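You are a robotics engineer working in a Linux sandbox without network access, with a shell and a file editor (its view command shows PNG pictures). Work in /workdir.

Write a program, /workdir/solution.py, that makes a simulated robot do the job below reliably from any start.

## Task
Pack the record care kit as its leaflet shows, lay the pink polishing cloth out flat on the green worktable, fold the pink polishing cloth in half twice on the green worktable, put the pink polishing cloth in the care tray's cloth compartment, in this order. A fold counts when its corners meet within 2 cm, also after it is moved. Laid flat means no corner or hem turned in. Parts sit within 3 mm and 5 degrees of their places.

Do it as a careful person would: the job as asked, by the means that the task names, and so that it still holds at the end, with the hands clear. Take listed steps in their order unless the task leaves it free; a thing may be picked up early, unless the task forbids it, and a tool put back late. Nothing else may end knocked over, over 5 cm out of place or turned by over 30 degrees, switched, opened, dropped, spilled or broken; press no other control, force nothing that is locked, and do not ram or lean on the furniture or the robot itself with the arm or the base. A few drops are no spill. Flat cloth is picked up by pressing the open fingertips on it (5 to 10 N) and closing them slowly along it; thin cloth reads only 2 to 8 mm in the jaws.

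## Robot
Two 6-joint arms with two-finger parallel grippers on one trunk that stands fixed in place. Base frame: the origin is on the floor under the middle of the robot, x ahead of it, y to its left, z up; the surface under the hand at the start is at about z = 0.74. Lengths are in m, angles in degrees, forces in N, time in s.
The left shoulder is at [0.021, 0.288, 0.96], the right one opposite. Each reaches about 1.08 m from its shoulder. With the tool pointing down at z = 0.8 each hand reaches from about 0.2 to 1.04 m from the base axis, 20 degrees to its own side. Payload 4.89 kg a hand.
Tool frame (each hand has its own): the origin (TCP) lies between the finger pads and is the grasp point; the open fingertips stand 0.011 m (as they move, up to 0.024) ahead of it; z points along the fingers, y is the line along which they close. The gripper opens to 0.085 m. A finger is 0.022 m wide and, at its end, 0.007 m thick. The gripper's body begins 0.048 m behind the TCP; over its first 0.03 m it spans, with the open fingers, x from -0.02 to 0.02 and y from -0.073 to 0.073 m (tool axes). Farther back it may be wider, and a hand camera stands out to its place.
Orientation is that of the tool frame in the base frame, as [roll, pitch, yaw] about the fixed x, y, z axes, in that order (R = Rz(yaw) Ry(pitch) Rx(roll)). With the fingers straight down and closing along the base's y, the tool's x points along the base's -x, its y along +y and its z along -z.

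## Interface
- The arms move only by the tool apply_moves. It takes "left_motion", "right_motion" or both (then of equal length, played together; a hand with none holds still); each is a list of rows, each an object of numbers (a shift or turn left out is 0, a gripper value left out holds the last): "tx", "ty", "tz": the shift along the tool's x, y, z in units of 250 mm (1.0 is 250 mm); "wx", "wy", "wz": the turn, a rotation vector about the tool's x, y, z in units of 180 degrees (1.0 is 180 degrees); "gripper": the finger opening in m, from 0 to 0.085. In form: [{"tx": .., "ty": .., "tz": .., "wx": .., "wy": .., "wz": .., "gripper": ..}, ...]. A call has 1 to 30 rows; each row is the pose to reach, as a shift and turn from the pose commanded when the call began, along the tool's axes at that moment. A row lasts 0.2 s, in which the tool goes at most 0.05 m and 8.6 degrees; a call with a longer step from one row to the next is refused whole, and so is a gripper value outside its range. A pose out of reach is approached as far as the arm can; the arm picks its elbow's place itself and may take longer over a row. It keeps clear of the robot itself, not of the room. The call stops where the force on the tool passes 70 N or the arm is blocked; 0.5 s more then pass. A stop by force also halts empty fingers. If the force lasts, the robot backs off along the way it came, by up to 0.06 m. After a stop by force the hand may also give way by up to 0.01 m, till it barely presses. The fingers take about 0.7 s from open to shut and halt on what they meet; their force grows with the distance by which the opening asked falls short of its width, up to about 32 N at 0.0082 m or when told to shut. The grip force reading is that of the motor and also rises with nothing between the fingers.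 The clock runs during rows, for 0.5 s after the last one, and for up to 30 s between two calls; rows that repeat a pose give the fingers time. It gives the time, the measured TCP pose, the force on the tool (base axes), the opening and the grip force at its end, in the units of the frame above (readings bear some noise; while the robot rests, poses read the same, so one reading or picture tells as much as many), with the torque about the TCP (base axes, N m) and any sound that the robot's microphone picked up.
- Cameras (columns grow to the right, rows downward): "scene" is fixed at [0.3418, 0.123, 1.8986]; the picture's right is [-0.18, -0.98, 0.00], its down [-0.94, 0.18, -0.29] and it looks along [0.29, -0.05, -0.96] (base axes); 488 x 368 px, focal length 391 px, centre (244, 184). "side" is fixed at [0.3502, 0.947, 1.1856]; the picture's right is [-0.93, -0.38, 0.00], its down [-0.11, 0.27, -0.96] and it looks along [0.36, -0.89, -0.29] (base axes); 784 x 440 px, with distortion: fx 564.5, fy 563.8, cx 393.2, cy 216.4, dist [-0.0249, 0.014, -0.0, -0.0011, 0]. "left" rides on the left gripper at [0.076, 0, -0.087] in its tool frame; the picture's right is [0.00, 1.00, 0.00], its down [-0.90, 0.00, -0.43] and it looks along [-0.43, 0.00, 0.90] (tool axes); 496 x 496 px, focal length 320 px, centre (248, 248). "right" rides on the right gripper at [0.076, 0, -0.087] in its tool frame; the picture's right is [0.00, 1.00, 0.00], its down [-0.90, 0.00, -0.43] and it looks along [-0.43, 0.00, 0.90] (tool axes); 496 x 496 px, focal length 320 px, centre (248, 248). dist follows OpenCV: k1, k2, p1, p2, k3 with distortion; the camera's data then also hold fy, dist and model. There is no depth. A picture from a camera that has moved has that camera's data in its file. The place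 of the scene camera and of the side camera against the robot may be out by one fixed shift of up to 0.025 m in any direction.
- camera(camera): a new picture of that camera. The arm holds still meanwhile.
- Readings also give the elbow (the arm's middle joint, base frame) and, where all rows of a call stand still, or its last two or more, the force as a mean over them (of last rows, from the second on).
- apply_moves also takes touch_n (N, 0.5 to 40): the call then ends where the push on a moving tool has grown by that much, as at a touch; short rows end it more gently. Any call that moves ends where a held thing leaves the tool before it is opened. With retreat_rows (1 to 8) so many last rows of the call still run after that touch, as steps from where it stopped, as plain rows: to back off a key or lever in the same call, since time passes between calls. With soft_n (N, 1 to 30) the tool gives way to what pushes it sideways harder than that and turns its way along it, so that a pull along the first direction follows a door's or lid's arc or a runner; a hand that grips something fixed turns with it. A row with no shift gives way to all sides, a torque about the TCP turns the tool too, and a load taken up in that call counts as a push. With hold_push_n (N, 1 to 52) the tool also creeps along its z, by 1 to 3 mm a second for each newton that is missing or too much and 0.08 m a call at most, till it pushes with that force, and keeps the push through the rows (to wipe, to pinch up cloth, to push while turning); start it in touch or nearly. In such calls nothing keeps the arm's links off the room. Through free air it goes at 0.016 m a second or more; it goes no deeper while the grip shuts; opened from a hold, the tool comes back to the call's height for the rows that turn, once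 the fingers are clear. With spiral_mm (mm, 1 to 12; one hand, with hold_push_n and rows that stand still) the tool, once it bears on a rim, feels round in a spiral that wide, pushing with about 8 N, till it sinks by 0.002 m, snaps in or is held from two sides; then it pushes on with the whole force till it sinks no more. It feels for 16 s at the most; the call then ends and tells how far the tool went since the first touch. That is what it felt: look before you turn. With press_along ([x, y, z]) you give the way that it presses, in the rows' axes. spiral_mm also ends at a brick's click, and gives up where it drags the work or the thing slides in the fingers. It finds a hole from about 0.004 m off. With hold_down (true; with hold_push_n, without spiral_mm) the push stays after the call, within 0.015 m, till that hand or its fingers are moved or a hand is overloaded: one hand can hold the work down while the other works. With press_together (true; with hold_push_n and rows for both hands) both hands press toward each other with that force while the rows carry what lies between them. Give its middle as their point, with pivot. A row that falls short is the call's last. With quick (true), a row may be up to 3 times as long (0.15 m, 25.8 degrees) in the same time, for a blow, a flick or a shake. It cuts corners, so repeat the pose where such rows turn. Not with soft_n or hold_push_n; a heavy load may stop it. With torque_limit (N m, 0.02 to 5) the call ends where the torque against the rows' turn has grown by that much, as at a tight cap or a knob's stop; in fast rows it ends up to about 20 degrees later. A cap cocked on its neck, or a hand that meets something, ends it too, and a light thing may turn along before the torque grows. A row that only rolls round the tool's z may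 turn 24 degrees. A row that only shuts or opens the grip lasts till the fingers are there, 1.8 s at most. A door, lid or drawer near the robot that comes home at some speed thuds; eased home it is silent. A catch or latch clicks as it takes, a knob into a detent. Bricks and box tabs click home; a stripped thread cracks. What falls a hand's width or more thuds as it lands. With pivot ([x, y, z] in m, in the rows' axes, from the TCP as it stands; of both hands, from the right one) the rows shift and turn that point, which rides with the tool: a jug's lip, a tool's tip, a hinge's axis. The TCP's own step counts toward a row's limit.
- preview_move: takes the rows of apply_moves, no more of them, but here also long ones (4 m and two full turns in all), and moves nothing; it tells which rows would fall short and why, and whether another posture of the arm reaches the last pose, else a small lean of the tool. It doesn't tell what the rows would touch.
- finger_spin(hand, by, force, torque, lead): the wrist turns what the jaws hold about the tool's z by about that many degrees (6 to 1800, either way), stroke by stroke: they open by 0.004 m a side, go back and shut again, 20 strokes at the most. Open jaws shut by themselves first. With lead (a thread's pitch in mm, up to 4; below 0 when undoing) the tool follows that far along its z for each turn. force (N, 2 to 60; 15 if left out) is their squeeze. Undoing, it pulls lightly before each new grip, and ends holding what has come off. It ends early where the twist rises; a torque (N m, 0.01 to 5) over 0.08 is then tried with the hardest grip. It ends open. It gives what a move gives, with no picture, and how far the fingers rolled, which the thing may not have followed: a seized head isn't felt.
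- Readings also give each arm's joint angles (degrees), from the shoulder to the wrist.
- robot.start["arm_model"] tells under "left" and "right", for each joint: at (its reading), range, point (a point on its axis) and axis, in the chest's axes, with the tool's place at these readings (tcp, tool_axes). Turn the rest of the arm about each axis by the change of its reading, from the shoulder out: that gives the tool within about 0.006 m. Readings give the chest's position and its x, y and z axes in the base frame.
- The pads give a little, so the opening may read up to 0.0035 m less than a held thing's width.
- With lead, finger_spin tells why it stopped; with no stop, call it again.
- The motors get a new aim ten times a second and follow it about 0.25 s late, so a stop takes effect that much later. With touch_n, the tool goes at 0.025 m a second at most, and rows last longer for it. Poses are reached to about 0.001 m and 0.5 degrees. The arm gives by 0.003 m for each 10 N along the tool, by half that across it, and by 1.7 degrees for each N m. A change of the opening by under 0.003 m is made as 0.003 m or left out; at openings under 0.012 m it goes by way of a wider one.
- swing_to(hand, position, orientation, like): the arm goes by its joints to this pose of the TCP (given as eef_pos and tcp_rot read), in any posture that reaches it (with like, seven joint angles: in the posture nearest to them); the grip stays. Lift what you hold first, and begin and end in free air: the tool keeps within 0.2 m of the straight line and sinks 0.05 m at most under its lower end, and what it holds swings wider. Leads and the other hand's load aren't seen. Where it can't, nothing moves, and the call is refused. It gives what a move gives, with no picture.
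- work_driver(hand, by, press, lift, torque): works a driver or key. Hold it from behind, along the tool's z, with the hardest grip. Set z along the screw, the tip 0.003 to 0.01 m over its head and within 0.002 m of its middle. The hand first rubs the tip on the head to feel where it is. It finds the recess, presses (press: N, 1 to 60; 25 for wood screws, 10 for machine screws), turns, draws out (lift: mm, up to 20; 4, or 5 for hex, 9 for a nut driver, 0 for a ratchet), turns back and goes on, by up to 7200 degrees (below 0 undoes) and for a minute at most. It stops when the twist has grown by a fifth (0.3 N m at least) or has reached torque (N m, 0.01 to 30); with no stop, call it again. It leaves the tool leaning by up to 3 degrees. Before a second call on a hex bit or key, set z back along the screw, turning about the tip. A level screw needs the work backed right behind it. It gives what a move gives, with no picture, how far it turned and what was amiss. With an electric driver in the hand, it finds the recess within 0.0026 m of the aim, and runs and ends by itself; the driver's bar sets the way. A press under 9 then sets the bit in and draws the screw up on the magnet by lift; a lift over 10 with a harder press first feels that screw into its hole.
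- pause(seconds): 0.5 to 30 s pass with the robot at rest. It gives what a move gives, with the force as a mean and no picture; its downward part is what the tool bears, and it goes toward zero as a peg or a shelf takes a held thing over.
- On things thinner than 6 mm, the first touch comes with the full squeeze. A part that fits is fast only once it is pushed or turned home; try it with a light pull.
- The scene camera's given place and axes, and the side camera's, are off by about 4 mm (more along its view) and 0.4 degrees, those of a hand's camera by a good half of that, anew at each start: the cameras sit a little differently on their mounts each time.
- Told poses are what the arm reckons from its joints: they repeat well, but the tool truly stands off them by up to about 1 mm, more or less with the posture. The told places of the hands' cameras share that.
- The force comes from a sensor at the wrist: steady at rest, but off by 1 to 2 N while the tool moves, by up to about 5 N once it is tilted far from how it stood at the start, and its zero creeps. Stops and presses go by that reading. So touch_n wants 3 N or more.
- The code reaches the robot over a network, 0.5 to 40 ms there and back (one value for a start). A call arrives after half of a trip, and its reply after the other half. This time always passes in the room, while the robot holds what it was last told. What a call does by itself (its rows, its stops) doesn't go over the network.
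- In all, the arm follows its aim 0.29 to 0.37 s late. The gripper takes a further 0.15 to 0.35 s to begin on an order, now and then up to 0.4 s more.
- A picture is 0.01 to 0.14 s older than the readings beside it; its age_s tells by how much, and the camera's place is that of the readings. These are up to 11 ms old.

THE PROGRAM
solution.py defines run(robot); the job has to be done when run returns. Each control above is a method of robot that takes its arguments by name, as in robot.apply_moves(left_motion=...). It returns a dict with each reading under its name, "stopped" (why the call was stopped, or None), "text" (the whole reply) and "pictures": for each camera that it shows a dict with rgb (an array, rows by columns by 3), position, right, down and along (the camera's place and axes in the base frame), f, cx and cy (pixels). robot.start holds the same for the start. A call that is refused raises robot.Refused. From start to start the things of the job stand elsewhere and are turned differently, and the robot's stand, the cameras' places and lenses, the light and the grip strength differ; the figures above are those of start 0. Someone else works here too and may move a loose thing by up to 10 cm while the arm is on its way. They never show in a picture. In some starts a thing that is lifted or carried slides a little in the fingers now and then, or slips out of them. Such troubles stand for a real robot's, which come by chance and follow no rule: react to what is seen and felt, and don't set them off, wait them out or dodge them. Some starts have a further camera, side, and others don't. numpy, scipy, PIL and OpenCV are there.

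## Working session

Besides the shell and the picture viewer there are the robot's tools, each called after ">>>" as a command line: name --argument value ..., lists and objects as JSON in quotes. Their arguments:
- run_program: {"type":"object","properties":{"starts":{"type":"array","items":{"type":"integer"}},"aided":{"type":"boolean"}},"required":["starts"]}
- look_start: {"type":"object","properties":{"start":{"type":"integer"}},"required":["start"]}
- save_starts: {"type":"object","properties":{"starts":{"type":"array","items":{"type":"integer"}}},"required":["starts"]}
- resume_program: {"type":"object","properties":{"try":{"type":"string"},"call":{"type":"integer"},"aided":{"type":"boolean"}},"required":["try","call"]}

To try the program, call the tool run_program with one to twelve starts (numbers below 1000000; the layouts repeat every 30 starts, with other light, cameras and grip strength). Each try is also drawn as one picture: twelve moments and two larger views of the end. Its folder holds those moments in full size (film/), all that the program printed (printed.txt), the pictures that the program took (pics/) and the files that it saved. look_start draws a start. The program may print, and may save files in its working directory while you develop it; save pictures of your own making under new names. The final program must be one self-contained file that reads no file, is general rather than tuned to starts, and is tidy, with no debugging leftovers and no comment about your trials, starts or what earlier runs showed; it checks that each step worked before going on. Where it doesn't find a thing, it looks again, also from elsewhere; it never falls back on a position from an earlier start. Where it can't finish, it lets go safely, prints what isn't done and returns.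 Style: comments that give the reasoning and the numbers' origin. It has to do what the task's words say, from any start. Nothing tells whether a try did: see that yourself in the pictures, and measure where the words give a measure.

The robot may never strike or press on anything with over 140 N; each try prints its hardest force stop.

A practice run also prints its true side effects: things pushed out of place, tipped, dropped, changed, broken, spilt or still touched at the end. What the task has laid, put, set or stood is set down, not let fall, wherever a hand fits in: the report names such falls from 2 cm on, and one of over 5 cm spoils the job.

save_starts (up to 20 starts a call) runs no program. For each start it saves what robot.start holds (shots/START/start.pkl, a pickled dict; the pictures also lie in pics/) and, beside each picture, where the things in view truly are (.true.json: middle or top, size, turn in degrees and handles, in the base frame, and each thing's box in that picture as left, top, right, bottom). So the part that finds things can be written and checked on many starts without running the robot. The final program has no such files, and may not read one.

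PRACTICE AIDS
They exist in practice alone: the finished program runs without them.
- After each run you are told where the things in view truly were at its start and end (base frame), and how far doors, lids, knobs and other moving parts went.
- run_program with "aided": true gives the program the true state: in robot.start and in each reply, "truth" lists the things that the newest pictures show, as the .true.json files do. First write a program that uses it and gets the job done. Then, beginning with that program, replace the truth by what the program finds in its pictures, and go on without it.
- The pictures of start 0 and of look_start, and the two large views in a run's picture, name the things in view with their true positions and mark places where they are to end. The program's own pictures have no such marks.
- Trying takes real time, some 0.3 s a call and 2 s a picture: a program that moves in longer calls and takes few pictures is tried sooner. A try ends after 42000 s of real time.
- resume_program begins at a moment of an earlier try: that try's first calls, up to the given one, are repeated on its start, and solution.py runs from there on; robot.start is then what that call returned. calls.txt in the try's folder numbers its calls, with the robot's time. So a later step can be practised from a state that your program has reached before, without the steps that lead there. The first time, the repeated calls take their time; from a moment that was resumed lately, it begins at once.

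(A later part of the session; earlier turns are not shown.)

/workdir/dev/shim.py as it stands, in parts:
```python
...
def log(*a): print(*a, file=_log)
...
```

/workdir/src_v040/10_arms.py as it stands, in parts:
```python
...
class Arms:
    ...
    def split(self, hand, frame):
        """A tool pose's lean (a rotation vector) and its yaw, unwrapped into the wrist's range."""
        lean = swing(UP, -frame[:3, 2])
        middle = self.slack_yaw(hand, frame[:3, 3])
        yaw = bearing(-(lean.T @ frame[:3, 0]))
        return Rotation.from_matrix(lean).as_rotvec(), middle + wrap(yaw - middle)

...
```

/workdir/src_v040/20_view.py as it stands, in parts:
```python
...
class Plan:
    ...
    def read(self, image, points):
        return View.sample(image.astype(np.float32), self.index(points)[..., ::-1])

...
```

View /tmp/m.png

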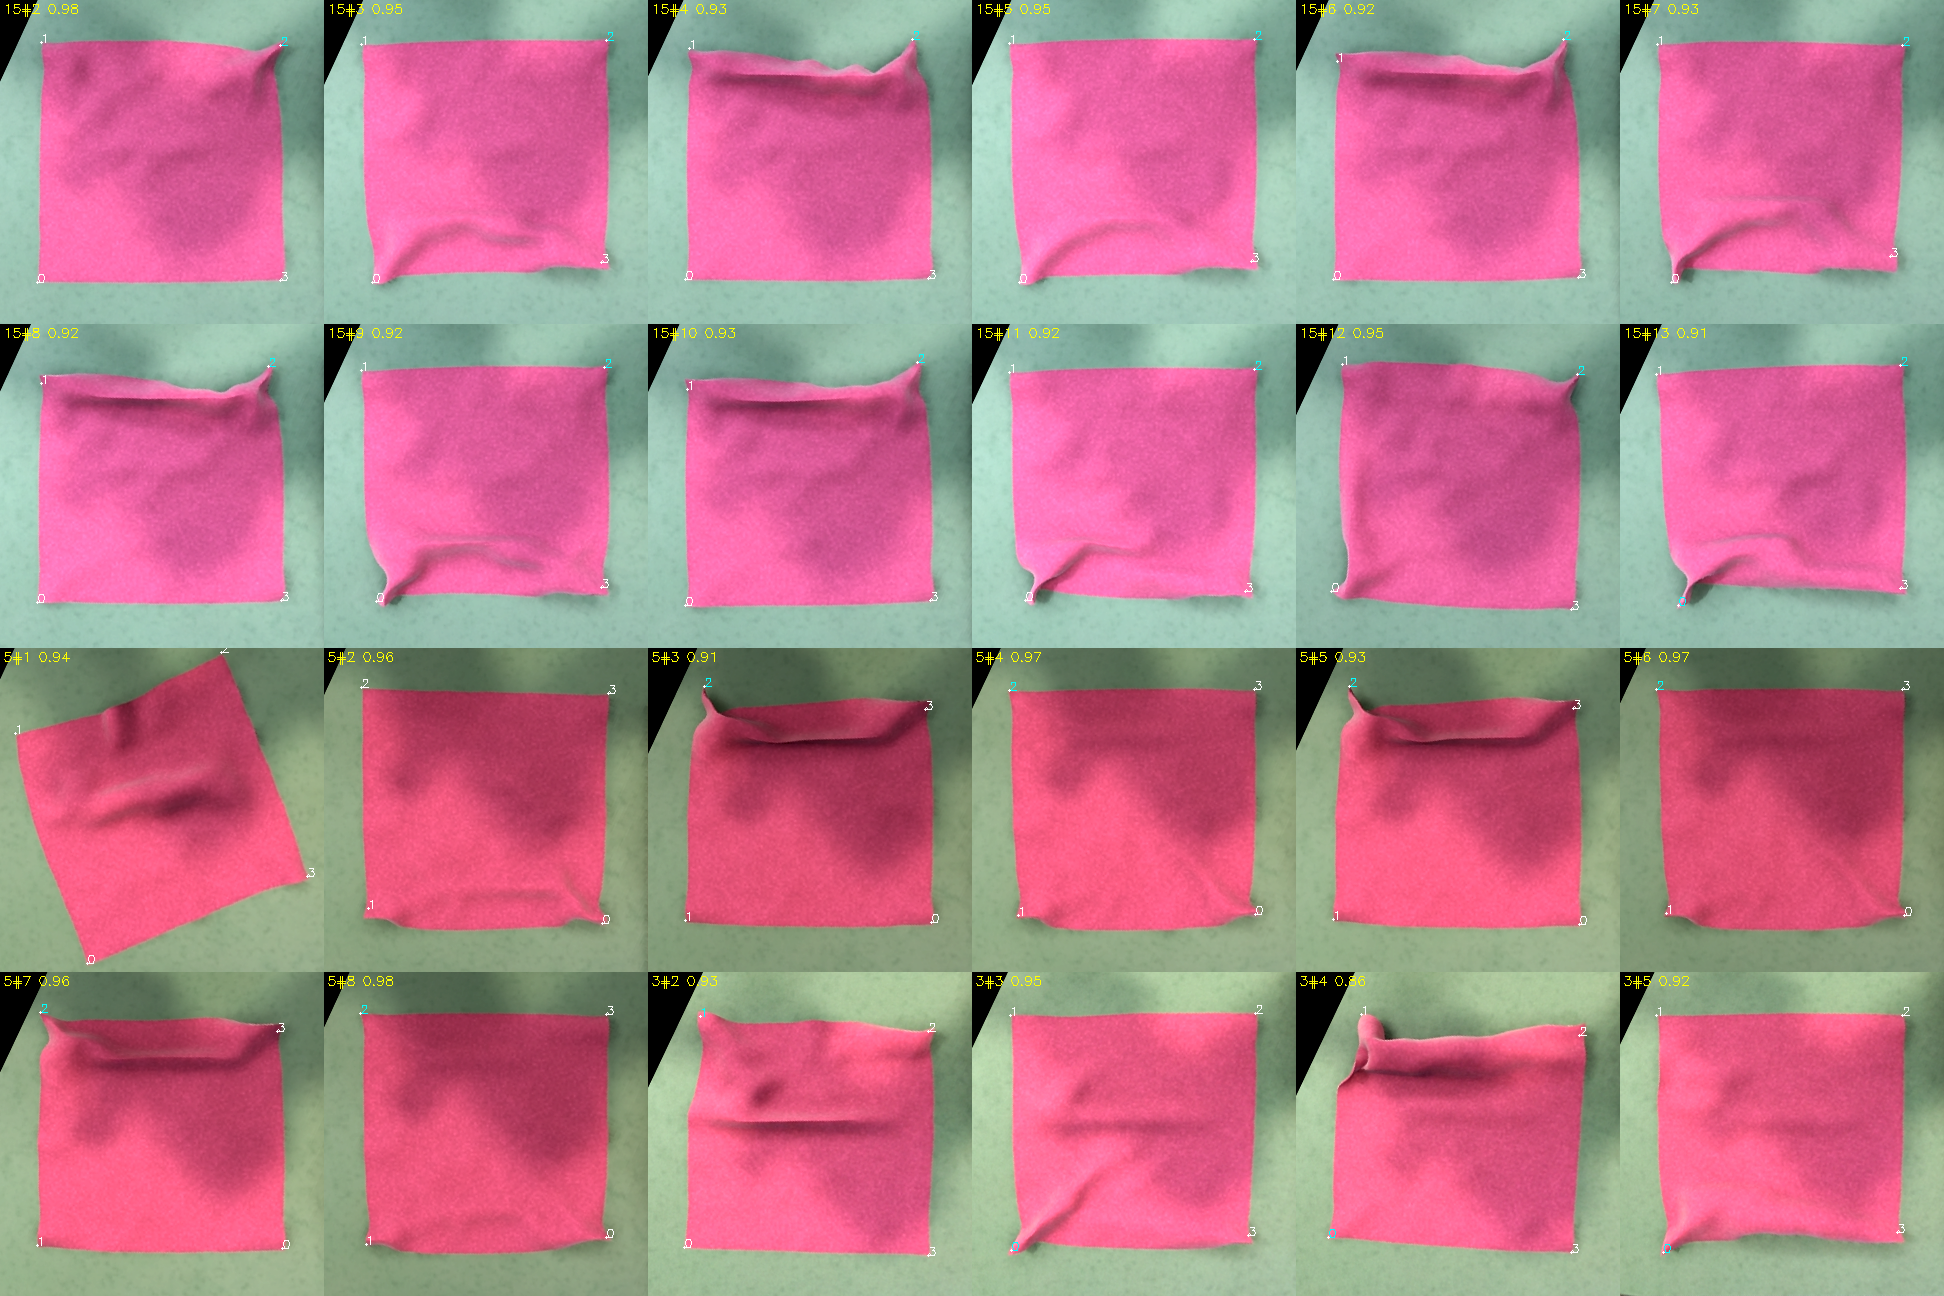

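```bash
cd /workdir && python - <<'E'
import re,glob,collections
C=collections.Counter(); blocked=[]
for f in sorted(glob.glob('runs/046_*/log.txt')):
    L=open(f).read().split('SPOT')[1].split('\n'); op=0; tag=''; n=0
    for l in L:
        if l.startswith('CLOTH see'): op=float(l.split()[7])
        if l.startswith('> ') and not l.startswith('> draw'): tag=l.split()[1]; n=0
        if 'PINCH' in l and tag in('spread','pull'):
            for h,g,lean,gap in re.findall(r'([lr]) [-\d,]+ g(\d+) lean(\d+) -> ([\d.]+)',l):
                C['flat' if op>.85 else 'mid' if op>.5 else 'heap', 'try%d'%n, int(round(int(g)/5)*5), 0.6<float(gap)<12]+=1
            n+=1
        if l.startswith('< take') and 'False' in l and n==0: blocked.append((f[14:16],tag,op))
        if l.startswith('< drape') and 'False' in l: print('drape false',f,tag,op)
for k in sorted(C): print(k,C[k])
print(blocked)
E
sed -n '/^SPOT/,$p' runs/046_start12/log.txt | sed -n '/\[16[4-9]\]/,/\[190\]/p' | sed -E "s/real [0-9]+\/[0-9]+//; s/\[[-0-9., ]+\], ([0-9.]+)\)/\1)/g; s/; the commanded pose[^(]*//" | cut -c1-210; grep -n "def hand_blocks" -A16 src/*.py | cut -d- -f3- | cut -c1-150
```

```text
('flat', 'try0', 60, False) 3
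('flat', 'try0', 60, True) 94
('flat', 'try1', 70, False) 2
('flat', 'try1', 70, True) 1
('heap', 'try0', 45, False) 2
('heap', 'try0', 45, True) 23
('heap', 'try0', 60, False) 3
('heap', 'try0', 60, True) 55
('heap', 'try0', 70, True) 2
('heap', 'try1', 60, False) 1
('heap', 'try1', 60, True) 1
('heap', 'try1', 70, False) 1
('heap', 'try1', 70, True) 2
('heap', 'try2', 70, True) 1
('mid', 'try0', 45, False) 1
('mid', 'try0', 45, True) 3
('mid', 'try0', 60, False) 8
('mid', 'try0', 60, True) 69
('mid', 'try1', 60, False) 1
('mid', 'try1', 70, False) 6
('mid', 'try1', 70, True) 2
('mid', 'try2', 70, True) 1
[('12', 'spread', 0.51), ('12', 'spread', 0.51), ('12', 'spread', 0.51), ('12', 'spread', 0.51), ('12', 'spread', 0.51), ('12', 'spread', 0.51), ('12', 'spread', 0.51), ('12', 'spread', 0.51), ('12', 'spread', 0.51), ('12', 'spread', 0.51), ('12', 'spread', 0.51), ('12', 'spread', 0.51), ('12', 'spread', 0.51), ('12', 'spread', 0.51), ('12', 'spread', 0.51), ('12', 'spread', 0.51), ('27', 'spread', 0.54), ('27', 'spread', 0.5)]
 [164] apply 3 {'quick': True}  t 269.3  ('l', [0.6959, 0.3566, 0.8583], [-179.9, -0.2, 52.0], 0.0608) ('r', [0.4821, 0.3548, 0.858], [-179.7, 0.1, 141.8], 0.0605)
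 [165] apply 4   t 270.7  ('l', [0.6963, 0.3566, 0.7895], [-180.0, -0.2, 52.0], 0.0608) ('r', [0.4826, 0.3545, 0.7888], [179.8, 0.0, 141.8], 0.0605)
 [166] apply 4   t 272.1  ('l', [0.6958, 0.3566, 0.762], [180.0, 0.0, 51.8], 0.0608) ('r', [0.4827, 0.3555, 0.7616], [179.8, 0.0, 141.8], 0.0605)
 [167] apply 8 {'hold_push_n': 7.0}  t 280.6  ('l', [0.6962, 0.3561, 0.7642], [-180.0, -0.1, 51.7], 0.0026) ('r', [0.4821, 0.3555, 0.7635], [180.0, 0.0, 141.6], 0.0013)
 [168] apply 2   t 281.6  ('l', [0.6958, 0.3561, 0.7704], [-180.0, -0.1, 51.7], 0.0026) ('r', [0.4829, 0.3555, 0.77], [-179.9, 0.0, 141.6], 0.0003)
  PINCH l 696,356 g61 lean0 -> 2.6; r 482,355 g60 lean0 -> 0.3;
 [169] apply 3   t 283.4  ('r', [0.4869, 0.3515, 0.7844], [180.0, 0.0, 141.5], 0.0704)
 [170] apply 4   t 284.8  ('r', [0.4868, 0.3522, 0.7584], [180.0, 0.0, 141.5], 0.0704)
 [171] apply 8 {'hold_push_n': 7.0}  t 288.7  ('r', [0.4865, 0.3521, 0.7633], [180.0, 0.0, 141.6], 0.0)
 [172] apply 2   t 289.9 stopped in row 2 (right hand): the held thing left the tool('r', [0.4863, 0.3523, 0.7688], [-179.9, 0.0, 141.6], 0.0) stopped in row 2 (right hand): the held thing left the tool; the co
  PINCH r 486,352 g70 lean0 -> 0.0;
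< take  -> False
 [173] pic v037 scene spread:{left,right},{left,right
CLOTH letgo 496,344,7 695,356,7 719,115,1 472,132,1 open 0.89 top 25 d 199 242 248 213 x 320 316
 [174] apply 1   t 291.3  ('l', [0.696, 0.3561, 0.7704], [-180.0, -0.1, 51.7], 0.0224) ('r', [0.4863, 0.3523, 0.7688], [-179.9, 0.0, 141.6], 0.0221)
 [175] apply 3   t 292.5  ('l', [0.6958, 0.3561, 0.8201], [179.9, -0.1, 51.7], 0.0224) ('r', [0.4865, 0.3525, 0.8189], [-179.9, 0.0, 141.6], 0.0221)
< spread {left,right},{left,right},[-1. -0.] -> None
 [176] apply 2   t 293.4  ('l', [0.6955, 0.3562, 0.8894], [179.9, -0.1, 51.7], 0.0224) ('r', [0.4868, 0.3528, 0.8906], [180.0, 0.0, 141.6], 0.0221)
 [177] apply 8 {'quick': True}  t 294.3  ('l', [0.6871, 0.364, 0.8942], [179.9, -0.1, 55.8], 0.0224)
 [178] apply 6 {'quick': True}  t 295.8  ('r', [0.4868, 0.3515, 0.8909], [-180.0, 0.0, 141.1], 0.0848)
 [179] pic v038 right lay_flat:
 [180] apply 8 {'quick': True}  t 296.6  ('l', [0.6869, 0.3644, 0.8941], [179.9, -0.1, 55.7], 0.0224)
 [181] apply 6 {'quick': True}  t 297.4  ('r', [0.4868, 0.3515, 0.8909], [-180.0, 0.0, 141.1], 0.0848)
 [182] pic v039 right lay_flat:
 [183] apply 8 {'quick': True}  t 298.2  ('l', [0.6868, 0.3644, 0.8941], [179.9, -0.1, 55.7], 0.0224)
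 [184] apply 6 {'quick': True}  t 298.9  ('r', [0.4868, 0.3515, 0.8909], [-180.0, 0.0, 141.1], 0.0848)
 [185] pic v040 right lay_flat:
CLOTH see 481,361,1 717,363,1 719,115,1 472,132,1 open 0.95 top 14 d 236 248 248 229 x 342 337
  OUT sides [234. 141. 201. 154.] span [234. 240.] area 0.618  False 483,362:0.17*0
> pull ([0.483 0.362],[-0.726  0.688],111.8,0.1732,0.788)
 [186] apply 10 {'quick': True}  t 301.6  ('r', [0.4493, -0.3003, 1.0201], [179.6, -0.1, 179.9], 0.0848)
 [187] apply 6 {'quick': True}  t 303.4  ('l', [0.4922, 0.3528, 0.8588], [-179.8, 0.1, 136.5], 0.0605)
 [188] apply 4   t 304.8  ('l', [0.4921, 0.3534, 0.7886], [179.8, -0.2, 136.9], 0.0605)
 [189] apply 4   t 306.1  ('l', [0.4922, 0.3536, 0.7614], [-179.9, 0.2, 136.4], 0.0605)
 [190] apply 8 {'hold_push_n': 7.0}  t 314.3  ('l', [0.4928, 0.3539, 0.7656], [179.5, 0.2, 136.6], 0.0032)
src/20_view.py:12:def hand_blocks(opening):
    """The gripper as convex blocks in its tool frame, each given by its eight corners.

    Pad and body sizes are those of the data sheet; the links between them thicken outward.
    """
    half, tip = opening / 2, fingertip(opening)
    knuckle = max(half + 0.031, 0.064)
    stations = [(tip, 0.011, half, half + 0.007), (tip - 0.018, 0.011, half, half + 0.009),
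                (tip - 0.040, 0.015, half, half + 0.020), (-0.048, 0.020, 0.004, knuckle)]
    blocks = [[(x * width, side * y, z) for z, width, inner, outer in pair for x in (-1, 1) for y in (inner, outer)]
              for side in (-1, 1) for pair in zip(stations, stations[1:])]
    for xs, y, zs in (((-0.020, 0.020), knuckle, (-0.048, -0.078)), ((-0.040, 0.040), 0.060, (-0.078, -0.16))):
        blocks.append([(x, side * y, z) for z in zs for x in xs for side in (-1, 1)])
    return np.array(blocks)


class View:
```

```bash
cd /workdir; wc -l src/*.py; cat src/00_head.py src/10_arms.py
```

```text
    94 src/00_head.py
   147 src/10_arms.py
    55 src/18_colour.py
   157 src/20_view.py
    36 src/25_kit.py
   124 src/30_shape.py
    30 src/32_parts.py
    32 src/40_fit.py
    94 src/42_tray.py
   185 src/44_search.py
   163 src/50_bench.py
   358 src/55_pack.py
   116 src/60_outline.py
   240 src/62_hands.py
   171 src/64_flatten.py
   136 src/66_fold.py
    34 src/90_run.py
  2172 total
"""Pack the record care kit, lay the polishing cloth flat, fold it twice and stow it.

Lengths are in metres and angles in degrees; poses are 4 x 4 matrices in the base frame.
"""
import collections
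import copy
import functools
import itertools

import cv2
import numpy as np
from scipy import ndimage, optimize
from scipy.spatial.transform import Rotation

HANDS = ("left", "right")
OTHER = {"left": "right", "right": "left"}
UP = np.array([0.0, 0.0, 1.0])


class GiveUp(Exception):
    """A step cannot be finished; the message says what is left undone."""


# ------------------------------------------------------------------------------------------------
# Geometry
# ------------------------------------------------------------------------------------------------

def unit(vector):
    vector = np.asarray(vector, float)
    return vector / np.maximum(np.linalg.norm(vector, axis=-1, keepdims=True), 1e-12)


def dist(a, b):
    return np.linalg.norm(np.asarray(a) - np.asarray(b), axis=-1)


def wrap(angle, period=360.0):
    return (angle + period / 2) % period - period / 2


def bearing(vector):
    return np.degrees(np.arctan2(vector[1], vector[0]))


def toward(angle):
    """The level unit vector with that bearing, as (x, y)."""
    return np.array([np.cos(np.radians(angle)), np.sin(np.radians(angle))])


def spin(axis, angle):
    return Rotation.from_rotvec(unit(axis) * np.radians(angle)).as_matrix()


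def angle_between(a, b):
    return np.degrees(np.arccos(np.clip(unit(a) @ unit(b), -1.0, 1.0)))


def swing(a, b):
    """The smallest rotation that takes direction a to direction b."""
    axis = np.cross(a, b)
    return spin(axis if np.linalg.norm(axis) > 1e-9 else [1, 0, 0], angle_between(a, b))


def pose(position, rotation=np.eye(3)):
    result = np.eye(4)
    result[:3, :3], result[:3, 3] = rotation, position
    return result


def shifted(frame, shift):
    return pose(frame[:3, 3] + shift, frame[:3, :3])


def at_height(frame, z):
    return pose([*frame[:2, 3], z], frame[:3, :3])


def apply(frame, points):
    return np.asarray(points) @ frame[:3, :3].T + frame[:3, 3]


def inverse(frame):
    return pose(-frame[:3, :3].T @ frame[:3, 3], frame[:3, :3].T)


def nudged(frame, change):
    """The frame shifted by change[:3] and turned about its own origin by the vector change[3:]."""
    return pose(frame[:3, 3] + change[:3], Rotation.from_rotvec(change[3:]).as_matrix() @ frame[:3, :3])


def turn_between(a, b):
    return np.degrees(Rotation.from_matrix(a[:3, :3].T @ b[:3, :3]).magnitude())


# ------------------------------------------------------------------------------------------------
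# Arms
# ------------------------------------------------------------------------------------------------

DOWN = np.diag([-1.0, 1.0, -1.0])   # fingers down, closing along y, camera on the robot's side
WIDE_OPEN = 0.085
# Lengths read off arm_model. The wrist lies beside the plane of upper arm and forearm.
SHOULDER_Z, ARM_LENGTH, WRIST_OFFSET, WRIST_LINK, WRIST_TO_TCP = 0.96, 0.425 + 0.392, 0.133, 0.100, 0.242
WRIST_RANGE = 168.0                 # the last joint has +-175 degrees


def tool(position, yaw=0.0, lean=(0.0, 0.0)):
    """Fingers down, turned by yaw; lean is a level vector (degrees long) that the body tips toward."""
    return pose(position, spin([-lean[1], lean[0], 0], np.hypot(*lean)) @ spin(UP, yaw) @ DOWN)


def fingertip(opening):
    """How far the fingertips stand ahead of the TCP: 11 mm open, 24 mm shut, on a 57 mm link's arc."""
    link = 0.05715
    return 0.024 - link * (0.9957 - np.sqrt(1 - ((opening / 2 - 0.0053) / link) ** 2))


class Arms:
    """Moves the hands through base-frame poses. Rows count from the last commanded pose, so that is kept."""

    def __init__(self, robot):
        self.robot = robot
        self.reply = robot.start
        self.axis = {hand: np.array(robot.start["arm_model"][hand]["point"][0][:2]) for hand in HANDS}
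        self.aim = {hand: self.pose(hand) for hand in HANDS}

    def pose(self, hand):
        rotation = Rotation.from_euler("xyz", self.reply[hand + "_tcp_rot"], degrees=True)
        return pose(self.reply[hand + "_eef_pos"], rotation.as_matrix())

    def gap(self, hand):
        return self.reply[hand + "_finger_gap"]

    def force(self, hand):
        return np.array(self.reply[hand + "_ft_force"])

    def slack_yaw(self, hand, position):
        """The yaw at which the wrist's last joint is in the middle of its range there."""
        reach = np.asarray(position)[:2] - self.axis[hand]
        beside = np.degrees(np.arcsin(min(WRIST_OFFSET / np.linalg.norm(reach), 0.9)))
        return bearing(reach) + (beside if hand == "left" else -beside)

    def stretch(self, hand, frame):
        """The share of their joint length that upper arm and forearm have to span for this tool pose."""
        wrist = apply(frame, [0, 0, -WRIST_TO_TCP])
        radius = np.sqrt(max(dist(wrist[:2], self.axis[hand]) ** 2 - WRIST_OFFSET ** 2, 0))
        # The link before the wrist lies in the arm's plane, square to the tool.
        link = WRIST_LINK * unit([-frame[2, 2], frame[:2, 2] @ toward(self.slack_yaw(hand, wrist))])
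        return dist([radius, wrist[2] - SHOULDER_Z], link) / ARM_LENGTH

    def split(self, hand, frame):
        """A tool pose's lean (a rotation vector) and its yaw, unwrapped into the wrist's range."""
        lean = swing(UP, -frame[:3, 2])
        middle = self.slack_yaw(hand, frame[:3, 3])
        yaw = bearing(-(lean.T @ frame[:3, 0]))
        return Rotation.from_matrix(lean).as_rotvec(), middle + wrap(yaw - middle)

    def wrist_allows(self, hand, frame):
        return abs(self.split(hand, frame)[1] - self.slack_yaw(hand, frame[:3, 3])) < WRIST_RANGE

    def rows_needed(self, hand, start, goal, step, turn):
        (lean_a, yaw_a), (lean_b, yaw_b) = self.split(hand, start), self.split(hand, goal)
        sweep = np.degrees(dist(lean_a, lean_b)), abs(yaw_b - yaw_a)
        angle = np.hypot(*sweep) + 0.4 * min(sweep)
        return max(1, int(np.ceil(max(dist(start[:3, 3], goal[:3, 3]) / step, angle / turn))))

    def line(self, hand, start, goal, count):
        """Poses on the straight way to the goal; the yaw goes round the way that the wrist can."""
        (lean_a, yaw_a), (lean_b, yaw_b) = self.split(hand, start), self.split(hand, goal)
        return [pose(start[:3, 3] + s * (goal[:3, 3] - start[:3, 3]),
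                     Rotation.from_rotvec(lean_a + s * (lean_b - lean_a)).as_matrix()
                     @ spin(UP, yaw_a + s * (yaw_b - yaw_a)) @ DOWN)
                for s in np.arange(1, count + 1) / count]

    def route(self, goals, step=0.048, turn=8.2):
        """For each hand, poses through its list of goals; both hands reach each goal together."""
        goals = {hand: way if isinstance(way, list) else [way] for hand, way in goals.items()}
        tracks = {hand: [self.aim[hand]] for hand in goals}
        for leg in zip(*goals.values()):
            count = max(self.rows_needed(hand, tracks[hand][-1], goal, step, turn)
                        for hand, goal in zip(goals, leg))
            for hand, goal in zip(goals, leg):
                tracks[hand] += self.line(hand, tracks[hand][-1], goal, count)
        return {hand: track[1:] for hand, track in tracks.items()}

    def rows(self, hand, track, openings=None):
        rows = []
        for index, frame in enumerate(track):
            change = inverse(self.aim[hand]) @ frame
            values = [*change[:3, 3] / 0.25, *Rotation.from_matrix(change[:3, :3]).as_rotvec() / np.pi]
            rows.append(dict(zip(("tx", "ty", "tz", "wx", "wy", "wz"), map(float, values))))
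            if openings is not None and openings[index] is not None:
                rows[-1]["gripper"] = float(np.clip(openings[index], 0.0, WIDE_OPEN))
        return rows

    def play(self, tracks, grip=None, **options):
        """Run the tracks, a pose a row, and tell whether they were run to their end.

        grip gives a hand's opening: one value for all rows, or a list with one for each.
        """
        count = len(next(iter(tracks.values())))
        openings = {hand: value if isinstance(value, list) else [value] * count
                    for hand, value in (grip or {}).items()}
        for first in range(0, count, 30):
            chunk = slice(first, first + 30)
            motions = {hand + "_motion": self.rows(hand, track[chunk], openings.get(hand, [None] * count)[chunk])
                       for hand, track in tracks.items()}
            self.reply = self.robot.apply_moves(**motions, **options)
            goals = {hand: track[chunk][-1] for hand, track in tracks.items()}
            # A row that falls short ends the call without notice, so the poses are compared.
            arrived = not self.reply["stopped"] and all(
                dist(self.pose(hand)[:3, 3], goal[:3, 3]) < 0.006 and turn_between(self.pose(hand), goal) < 3
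                for hand, goal in goals.items())
            # The commanded pose is never told. Readings scatter round it by 0.5 mm, so after a plain
            # move it is put halfway between goal and reading, and errors die away instead of adding up.
            for hand, goal in goals.items():
                plain = arrived and "hold_push_n" not in options
                self.aim[hand] = self.line(hand, goal, self.pose(hand), 2)[0] if plain else self.pose(hand)
            if not arrived:
                return False
        return True

    def move(self, grip=None, step=0.048, turn=8.2, settle=0, options=None, **goals):
        """Straight moves through the given poses (left=..., right=...), then `settle` rows at rest."""
        tracks = {hand: track + track[-1:] * settle for hand, track in self.route(goals, step, turn).items()}
        return self.play(tracks, grip, **(options or {}))

    def travel(self, grip=None, **goals):
        """A brisk move through free air, with a row at rest so that a picture can follow."""
        return self.move(grip, step=0.075, turn=20.0, settle=1, options={"quick": True}, **goals)

    def set_grip(self, **openings):
        return self.play({hand: [self.aim[hand]] for hand in openings}, openings)

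    def can_reach(self, **goals):
        """Whether the hands would get through these poses, by the robot's own preview."""
        tracks = self.route(goals, step=0.25, turn=60.0)
        reply = self.robot.preview_move(**{hand + "_motion": self.rows(hand, track)
                                           for hand, track in tracks.items()})
        return not any("fall short" in key for key in reply)
```

```bash
cd /workdir; cat src/60_outline.py src/62_hands.py
```

```text
# ------------------------------------------------------------------------------------------------
# Seeing the cloth
# ------------------------------------------------------------------------------------------------

# A pointed place of the outline: where its flanks meet, its bisector (pointing off the cloth), its angle,
# the chance that it is one of the cloth's four own corners, and how far round the outline it lies.
Corner = collections.namedtuple("Corner", "tip out angle chance run")


def left_of(vector):
    return np.stack([-vector[..., 1], vector[..., 0]], -1)


def pink_in(view):
    red, green, blue = np.moveaxis(view.smooth + 10, -1, 0)
    return (red > 1.3 * green) & (blue > 0.95 * green) & (red > 1.15 * blue) & (view.clear > 0)


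class Outline:
    """The outline of the pink cloth in a view, as points 1 mm apart, anticlockwise on a level plane.

    The cloth is plain, and neither hems nor layers show on it, so all is read from this outline.
    """

    def __init__(self, view, pixels, z):
        self.view, self.z = view, z
        points = view.on_plane(pixels, z)[:, :2]
        self.area = cv2.contourArea(points.astype(np.float32), oriented=True)
        order = slice(None, None, 1 if self.area > 0 else -1)
        points, self.area = points[order], abs(self.area)
        real = view.sample(cv2.erode(view.clear, np.ones((7, 7)), borderValue=0), pixels[order]) > 0.99
        points = ndimage.gaussian_filter1d(points, 1.0, axis=0, mode="wrap")
        run = np.concatenate([[0], np.cumsum(dist(points[1:], points[:-1]))])
        marks = np.arange(0, run[-1], 0.001)
        self.points = np.column_stack([np.interp(marks, run, values) for values in points.T])
        self.real = np.interp(marks, run, real) > 0.99      # false along the fingers and the picture's border
        self.middle = (self.points.min(0) + self.points.max(0)) / 2

    @classmethod
    def find(cls, view, z=TABLE_Z + 0.002):
        """The largest pink patch in the view, or None. The kit's red and purple parts are far smaller."""
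        pink = ndimage.binary_opening(ndimage.binary_fill_holes(pink_in(view)), iterations=1)
        borders, _ = cv2.findContours(pink.astype(np.uint8), cv2.RETR_EXTERNAL, cv2.CHAIN_APPROX_NONE)
        outlines = [cls(view, border[:, 0].astype(float), z) for border in borders if len(border) > 100]
        return max((outline for outline in outlines if outline.area > 0.003), key=lambda o: o.area, default=None)

    def flank(self, index, way):
        """The 30 mm that leave that point: their middle, their direction, and two signs of a fold there.

        A hem lies flat. A fold is round, so its rim has another sheen than the rest and shades the table.
        """
        points = self.points.take(index + way * np.arange(5, 30), 0, mode="wrap")
        middle = points.mean(0)
        direction = np.linalg.svd(points - middle, full_matrices=False)[2][0]
        direction *= np.sign(direction @ (points[-1] - points[0]))

        def colour(first, last):
            strip = points[3:, None] + way * left_of(direction) * np.arange(first, last + 1)[:, None] / 1000
            pixels = self.view.project(np.insert(strip, 2, self.z, axis=2))
            return np.log(self.view.sample(self.view.smooth, pixels) + 10).mean(1)

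        sheen = abs(np.median((colour(3, 5) - colour(10, 16)) @ [1, -1, 0]))
        return middle, direction, sheen, np.median((colour(-22, -14) - colour(-6, -3)).mean(1))

    def corners(self):
        """The pointed places of the outline."""
        back, ahead = (unit(np.roll(self.points, shift, 0) - self.points) for shift in (18, -18))
        bend = np.degrees(np.arctan2((left_of(-back) * ahead).sum(1), (-back * ahead).sum(1)))
        seen = ndimage.minimum_filter1d(self.real, 41, mode="wrap")
        found = []
        for index in np.flatnonzero((bend == ndimage.maximum_filter1d(bend, 31, mode="wrap")) & (bend > 35) & seen):
            (p, q), (a, b), sheens, shades = zip(self.flank(index, -1), self.flank(index, 1))
            angle, out = angle_between(a, b), -unit(a + b)
            near = self.points.take(index + np.arange(-10, 11), 0, mode="wrap")
            tip = near[(near @ out).argmax()]
            if 30 < angle < 150:
                crossing = p + a * ((q - p) @ left_of(b)) / (a @ left_of(b))
                tip = crossing if dist(crossing, tip) < 0.005 else tip
            # Where a fold ends in a hem the angle is 90 degrees or more, so the sharper, the likelier a corner.
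            # The weights are a logistic fit to some 700 labelled points.
            odds = np.exp(1.65 - 0.037 * max(angle, 60) - 0.79 * np.log(max(sheens) + 0.01) - 4.7 * max(max(shades), 0))
            found.append(Corner(tip, out, angle, odds / (1 + odds), index / 1000))
        return found

    def between(self, a, b):
        """The shorter way along the outline from one corner to another."""
        return abs(wrap(a.run - b.run, len(self.points) / 1000))

    def quad(self):
        """The four outermost points, anticlockwise, for a cloth that lies as a rectangle."""
        box = cv2.boxPoints(cv2.minAreaRect((1000 * self.points).astype(np.float32)))
        outward = toward(bearing(box[1] - box[0]) + 45 + 90 * np.arange(4)).T
        tips = self.points[(self.points @ outward.T).argmax(0)]
        return tips + 0.0015 * outward       # blur rounds off that much

    def axis(self, near):
        """The direction of that pair of its sides which runs nearest to the given one."""
        sides = np.roll(self.quad(), -1, 0) - self.quad()
        ways = unit([sides[0] - sides[2], sides[1] - sides[3], sides[2] - sides[0], sides[3] - sides[1]])
        return ways[(ways @ near).argmax()]

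    def edge(self, out):
        """The middle of the side that faces that way: its outermost point within a finger's width."""
        quad = self.quad()
        middle = quad[np.argsort(quad @ out)[2:]].mean(0)
        offsets = self.points - middle
        return middle + out * (offsets[abs(offsets @ left_of(out)) < 0.011] @ out).max()

    def spans(self):
        """Its extent along its two axes, the smaller first."""
        return np.sort([np.ptp(self.points @ self.axis(way)) for way in np.eye(2)])

    def sides(self):
        return dist(self.quad(), np.roll(self.quad(), -1, 0))


# ------------------------------------------------------------------------------------------------
# Handling cloth
# ------------------------------------------------------------------------------------------------

CLOTH_SIDE = 0.255
AHEAD, LEFT = np.eye(2)
SIDES = {"left": LEFT, "right": -LEFT}
ASIDE = {"left": tool([0.42, 0.62, 1.02]), "right": tool([0.45, -0.30, 1.02])}
# Pressed lightly, the closing pads gather only the layer that they touch; pressed firmly, the one under it too.
LIGHT_PRESS, FIRM_PRESS = 7.0, 20.0
FULL_STRETCH = 0.98                 # beyond this the elbow is so straight that moves fall short

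# A way to take the cloth: the tool's pose with its fingertips on the ground, and the opening it starts from.
Pinch = collections.namedtuple("Pinch", "frame opening")


def level(vector, z=0.0):
    return np.array([*vector[:2], z])


def tip_of(frame):
    return apply(frame, [0, 0, fingertip(0.0)])


def with_tip(point, yaw=0.0, lean=(0.0, 0.0)):
    """Like tool(), but with the shut fingertips at the point."""
    frame = tool(np.zeros(3), yaw, lean)
    return shifted(frame, point - tip_of(frame))


def pinch_at(point, yaw, opening, lean, ground):
    rotation = tool(np.zeros(3), yaw, lean)[:3, :3]
    rise = abs(rotation[2, :2]) @ [0.011, opening / 2 + 0.007]
    return Pinch(pose(level(point, ground + rise) - rotation[:, 2] * fingertip(opening), rotation), opening)


class ClothHands:
    """Looks at the cloth, takes it, lays it and lets it go."""

    def __init__(self, bench):
        self.bench, self.arms = bench, bench.arms
        self.plan = Plan((0.15, -0.30), (1.15, 0.80), 0.005)
        self.bare = None            # the cells of the plan where nothing but the cloth lies on the table
        self.far_x = None           # where the shelf begins
        self.spot = None            # the middle of the place where the cloth is laid out
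        self.place = None           # where it was last seen or laid

    def rise(self):
        # An arm that is folded up close to the trunk only comes free forward.
        for ahead in (0.0, 0.06):
            low = {hand: at_height(shifted(frame, level(ahead * AHEAD)), SAFE_Z)
                   for hand, frame in self.arms.aim.items() if frame[2, 3] < SAFE_Z - 0.005}
            if low:
                self.arms.move(**low)

    def aside(self, hand):
        """Out of the other hand's way and view."""
        if dist(self.arms.aim[hand][:3, 3], ASIDE[hand][:3, 3]) > 0.01:
            self.arms.travel(**{hand: ASIDE[hand]})

    def view_of(self, point, height, stances=(("right", 0), ("right", -115), ("left", 0), ("left", 90))):
        """A view from above by the first hand and yaw that reach; the right camera is the calibrated one."""
        for hand, yaw in stances:
            frame = overlook(point, height, yaw)
            if self.arms.stretch(hand, frame) < FULL_STRETCH:
                break
        self.rise()
        self.aside(OTHER[hand])
        self.arms.travel(grip={hand: WIDE_OPEN}, **{hand: frame})
        return self.bench.look(hand)

    def survey(self):
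        """Map the bare table left of the tray, and choose a spot with room that both hands reach."""
        bare = np.zeros(self.plan.shape, bool)
        for point in ((0.55, 0.10), (0.70, 0.25), (0.66, 0.46)):
            view = self.view_of(point, 0.46, [("left", 90)])
            image, seen = self.plan.straighten(view, np.maximum(view.odds("table"), pink_in(view)), TABLE_Z)
            bare |= seen & (image > 0.5)
            cloth = Outline.find(view)
            self.place = cloth.middle if cloth else self.place
        self.bare = ndimage.binary_opening(ndimage.binary_fill_holes(ndimage.binary_closing(bare, iterations=2)),
                                           iterations=3)
        if not self.bare.any():
            raise GiveUp("no bare table was found for the cloth")
        # The shelf overhangs the table's far edge by 50 mm.
        self.far_x = self.plan.points[self.bare][:, 0].max() - 0.06
        free = self.bare & (self.plan.points[..., 0] < self.far_x - 0.03)
        for part, frame in self.bench.places().items():
            # A hand's camera sticks out by 0.1 m, low enough to meet a bottle.
            free &= dist(self.plan.points, part.middle(frame)[:2]) > part.radius + 0.07 * (part.height > 0.05)
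        room = ndimage.distance_transform_cdt(np.pad(free, 1))[1:-1, 1:-1] * self.plan.cell
        # 50 mm all round the flat cloth is enough. Of such places the one toward the right arm is taken.
        merit = 10 * np.minimum(room, CLOTH_SIDE / 2 + 0.05) - dist(self.plan.points, [0.58, 0.0])
        self.spot = self.plan.place(np.unravel_index(merit.argmax(), merit.shape))

    def see(self, heights=(0.40, 0.44, 0.48), z=TABLE_Z + 0.002):
        """The cloth's whole outline. If it isn't where it was, the table is searched."""
        aims = [self.spot + shift for shift in ([0, 0], [0.15, 0.2], [-0.1, 0.2], [0, -0.3], [0, -0.6])]
        for aim in aims if self.place is None else [self.place] + aims:
            for height in heights:
                aim = np.array([np.clip(aim[0], 0.42, min(self.far_x - 0.12, 0.86)), aim[1]])
                cloth = Outline.find(self.view_of(aim, height), z)
                if cloth is None:
                    break
                aim = self.place = cloth.middle
                if cloth.real.all():
                    break
            if cloth is not None:
                return cloth
        raise GiveUp("the cloth was not found")

    def ground_at(self, point):
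        """The height of what lies under the cloth there."""
        if outside(TRAY_SIZE, apply(inverse(self.bench.tray), level(point))) < 0:
            return POCKET_FLOOR
        return TABLE_Z if self.plan.read(self.bare, point) > 0.5 else BOARD_Z

    def is_clear(self, hand, frame, opening):
        """Whether the arm reaches this pose, and the hand there is clear of all but the table and the cloth."""
        points = apply(frame, hand_points(opening)) + 0.005 * UP
        low = points[points[:, 2] < BOARD_Z, :2]
        return (self.arms.stretch(hand, frame) < FULL_STRETCH and dist(frame[:2, 3], self.arms.axis[hand]) > 0.29
                and all(self.plan.read(self.bare, point) > 0.5 for point in low[::5])
                and points[:, 0].max() < self.far_x and self.bench.clearance(points) > 0.003)

    def pinches(self, hand, yaw, ways, roll=(0.0, 0.0), ground=TABLE_Z):
        """A pinch for each (point, opening), leaning along the pads if reach or room ask for it; or None."""
        for lean in (0, 8, -8, 16, -16, 24, -24):
            pinches = [pinch_at(point, yaw, opening, roll + lean * toward(yaw), ground) for point, opening in ways]
            if all(self.is_clear(hand, *pinch) for pinch in pinches):
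                return pinches
        return None

    def reaching(self, hand, point, yaw, lean=(0.0, 0.0)):
        """The pose with the fingertips at the point, leaning toward the arm's shoulder as far as its reach needs."""
        for angle in range(0, 42, 2):
            frame = with_tip(point, yaw, lean + angle * unit(self.arms.axis[hand] - point[:2]))
            if self.arms.stretch(hand, frame) < FULL_STRETCH - 0.01:
                break
        return frame

    def yaws_for(self, hand, point, yaw, goal, turn):
        """Those of the jaws' two like yaws from which the wrist can go on to the goal, turning that much."""
        slack, slack_later = self.arms.slack_yaw(hand, point), self.arms.slack_yaw(hand, goal)
        options = slack + wrap(yaw + np.array([0, 180]) - slack)
        return [option for option in options
                if max(abs(option - slack), abs(option + turn - slack_later)) < WRIST_RANGE - 10]

    def tip(self, hand):
        return tip_of(self.arms.aim[hand])

    def yaw(self, hand):
        return self.arms.split(hand, self.arms.aim[hand])[1]

    def lean(self, hand):
        return -left_of(np.degrees(self.arms.split(hand, self.arms.aim[hand])[0][:2]))

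    def holds(self, *hands):
        """Empty jaws shut to 0.4 mm or less; cloth keeps them 0.7 mm apart or more."""
        return all(0.0006 < self.arms.gap(hand) < 0.012 for hand in hands)

    def approach(self, **pinches):
        """Bring the hands over these pinches; a hand that has none makes way."""
        self.rise()
        if len(pinches) == 1:
            self.aside(OTHER[next(iter(pinches))])
        else:
            # A hand that is over the cloth makes way first, so that the two come in from their own sides.
            self.arms.travel(**{hand: shifted(pinches[hand].frame, level(0.08 * SIDES[hand], 0.16)) for hand in HANDS})
        return self.arms.travel(grip={hand: pinch.opening for hand, pinch in pinches.items()},
                                **{hand: shifted(pinch.frame, 0.10 * UP) for hand, pinch in pinches.items()})

    def set_down(self, **pinches):
        """Lower the open fingertips till they all but touch."""
        def above(hand, height):
            return shifted(pinches[hand].frame, height * UP)

        return (self.arms.move(grip={hand: pinch.opening for hand, pinch in pinches.items()}, settle=2,
                               **{hand: above(hand, 0.03) for hand in pinches})
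                and self.arms.play({hand: [above(hand, height) for height in (0.015, 0.006, 0.003, 0.003)]
                                    for hand in pinches}))

    def lift(self, hands, height):
        return self.arms.move(settle=1, **{hand: shifted(self.arms.aim[hand], height * UP) for hand in hands})

    def close(self, hands, force):
        """Press with the open fingertips, and close them in steps."""
        # Cloth that slides from under a finger ends the call, so it is taken up again where it stopped.
        for _ in range(3):
            steps = {hand: [None] * 3 + [gap * (gap > 0.012) for gap in np.linspace(self.arms.gap(hand), 0, 6)[1:]]
                     for hand in hands}
            self.arms.play({hand: [self.arms.aim[hand]] * 8 for hand in hands}, steps, hold_push_n=force)
            if not self.arms.reply["stopped"]:
                break
        # Friction on the table may stall the fingers; they finish as the hand comes off it.
        self.lift(hands, 0.010)

    def take(self, force=LIGHT_PRESS, **choices):
        """Each hand tries its list of pinches till it has cloth; tell whether all then have."""
        if not all(choices.values()) or not self.approach(**{hand: pinches[0] for hand, pinches in choices.items()}):
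            return False
        for pinches in zip(*choices.values()):
            empty = {hand: pinch for hand, pinch in zip(choices, pinches) if not self.holds(hand)}
            if self.set_down(**empty):
                self.close(empty, force)
            if self.holds(*choices):
                return True
        return False

    def drape(self, hands, way, length, drag, lean=0.0, ground=TABLE_Z, low=0.006):
        """Lower what hangs from the hands while they move that way, so that it lies out behind them.

        A cloth dragged over the ground sags so that it spans about 1 - height^2 of its length. On that
        parabola it stays taut: its lower edge trails instead of being tucked under, and it doesn't arch.
        """
        tracks = {}
        for hand in hands:
            start, yaw, splay = self.tip(hand)[:2], self.yaw(hand), left_of(way) * (self.lean(hand) @ left_of(way))
            marks = [(height, (length + 0.75 * drag) * (1 - height ** 2)) for height in np.linspace(0.9, 0, 10)]
            tracks[hand] = [self.reaching(hand, level(start + way * run, ground + low + (length - low) * height),
                                          yaw, splay + lean * (1 - height ** 2) * way)
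                            for height, run in marks + [(0, length + drag)]]
        return self.arms.move(step=0.035, **tracks) and self.holds(*hands)

    def unpinch(self, hands, opening):
        """Open the fingers while they press, which draws the pinched pleat flat again."""
        openings = [None] * 3 + list(np.linspace(0.016, opening, 4))
        self.arms.play({hand: [backed_off(self.arms.aim[hand], fingertip(gap or 0.0) - fingertip(0.0)) for gap in openings]
                        for hand in hands}, {hand: openings for hand in hands}, hold_push_n=4.0)

    def let_go(self, *hands):
        """Open close over the ground, and draw the fingers out along their length."""
        for _ in range(4):
            heights = {hand: self.tip(hand)[2] - self.ground_at(self.tip(hand)[:2]) for hand in hands if self.holds(hand)}
            high = {hand: shifted(self.arms.aim[hand], (0.015 - height) * UP) for hand, height in heights.items() if height > 0.028}
            if high:
                self.arms.move(step=0.025, **high)
        self.arms.set_grip(**{hand: max(self.arms.gap(hand), 0.022) for hand in hands})
        self.arms.move(step=0.025, **{hand: backed_off(self.arms.aim[hand], 0.05) for hand in hands})
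```

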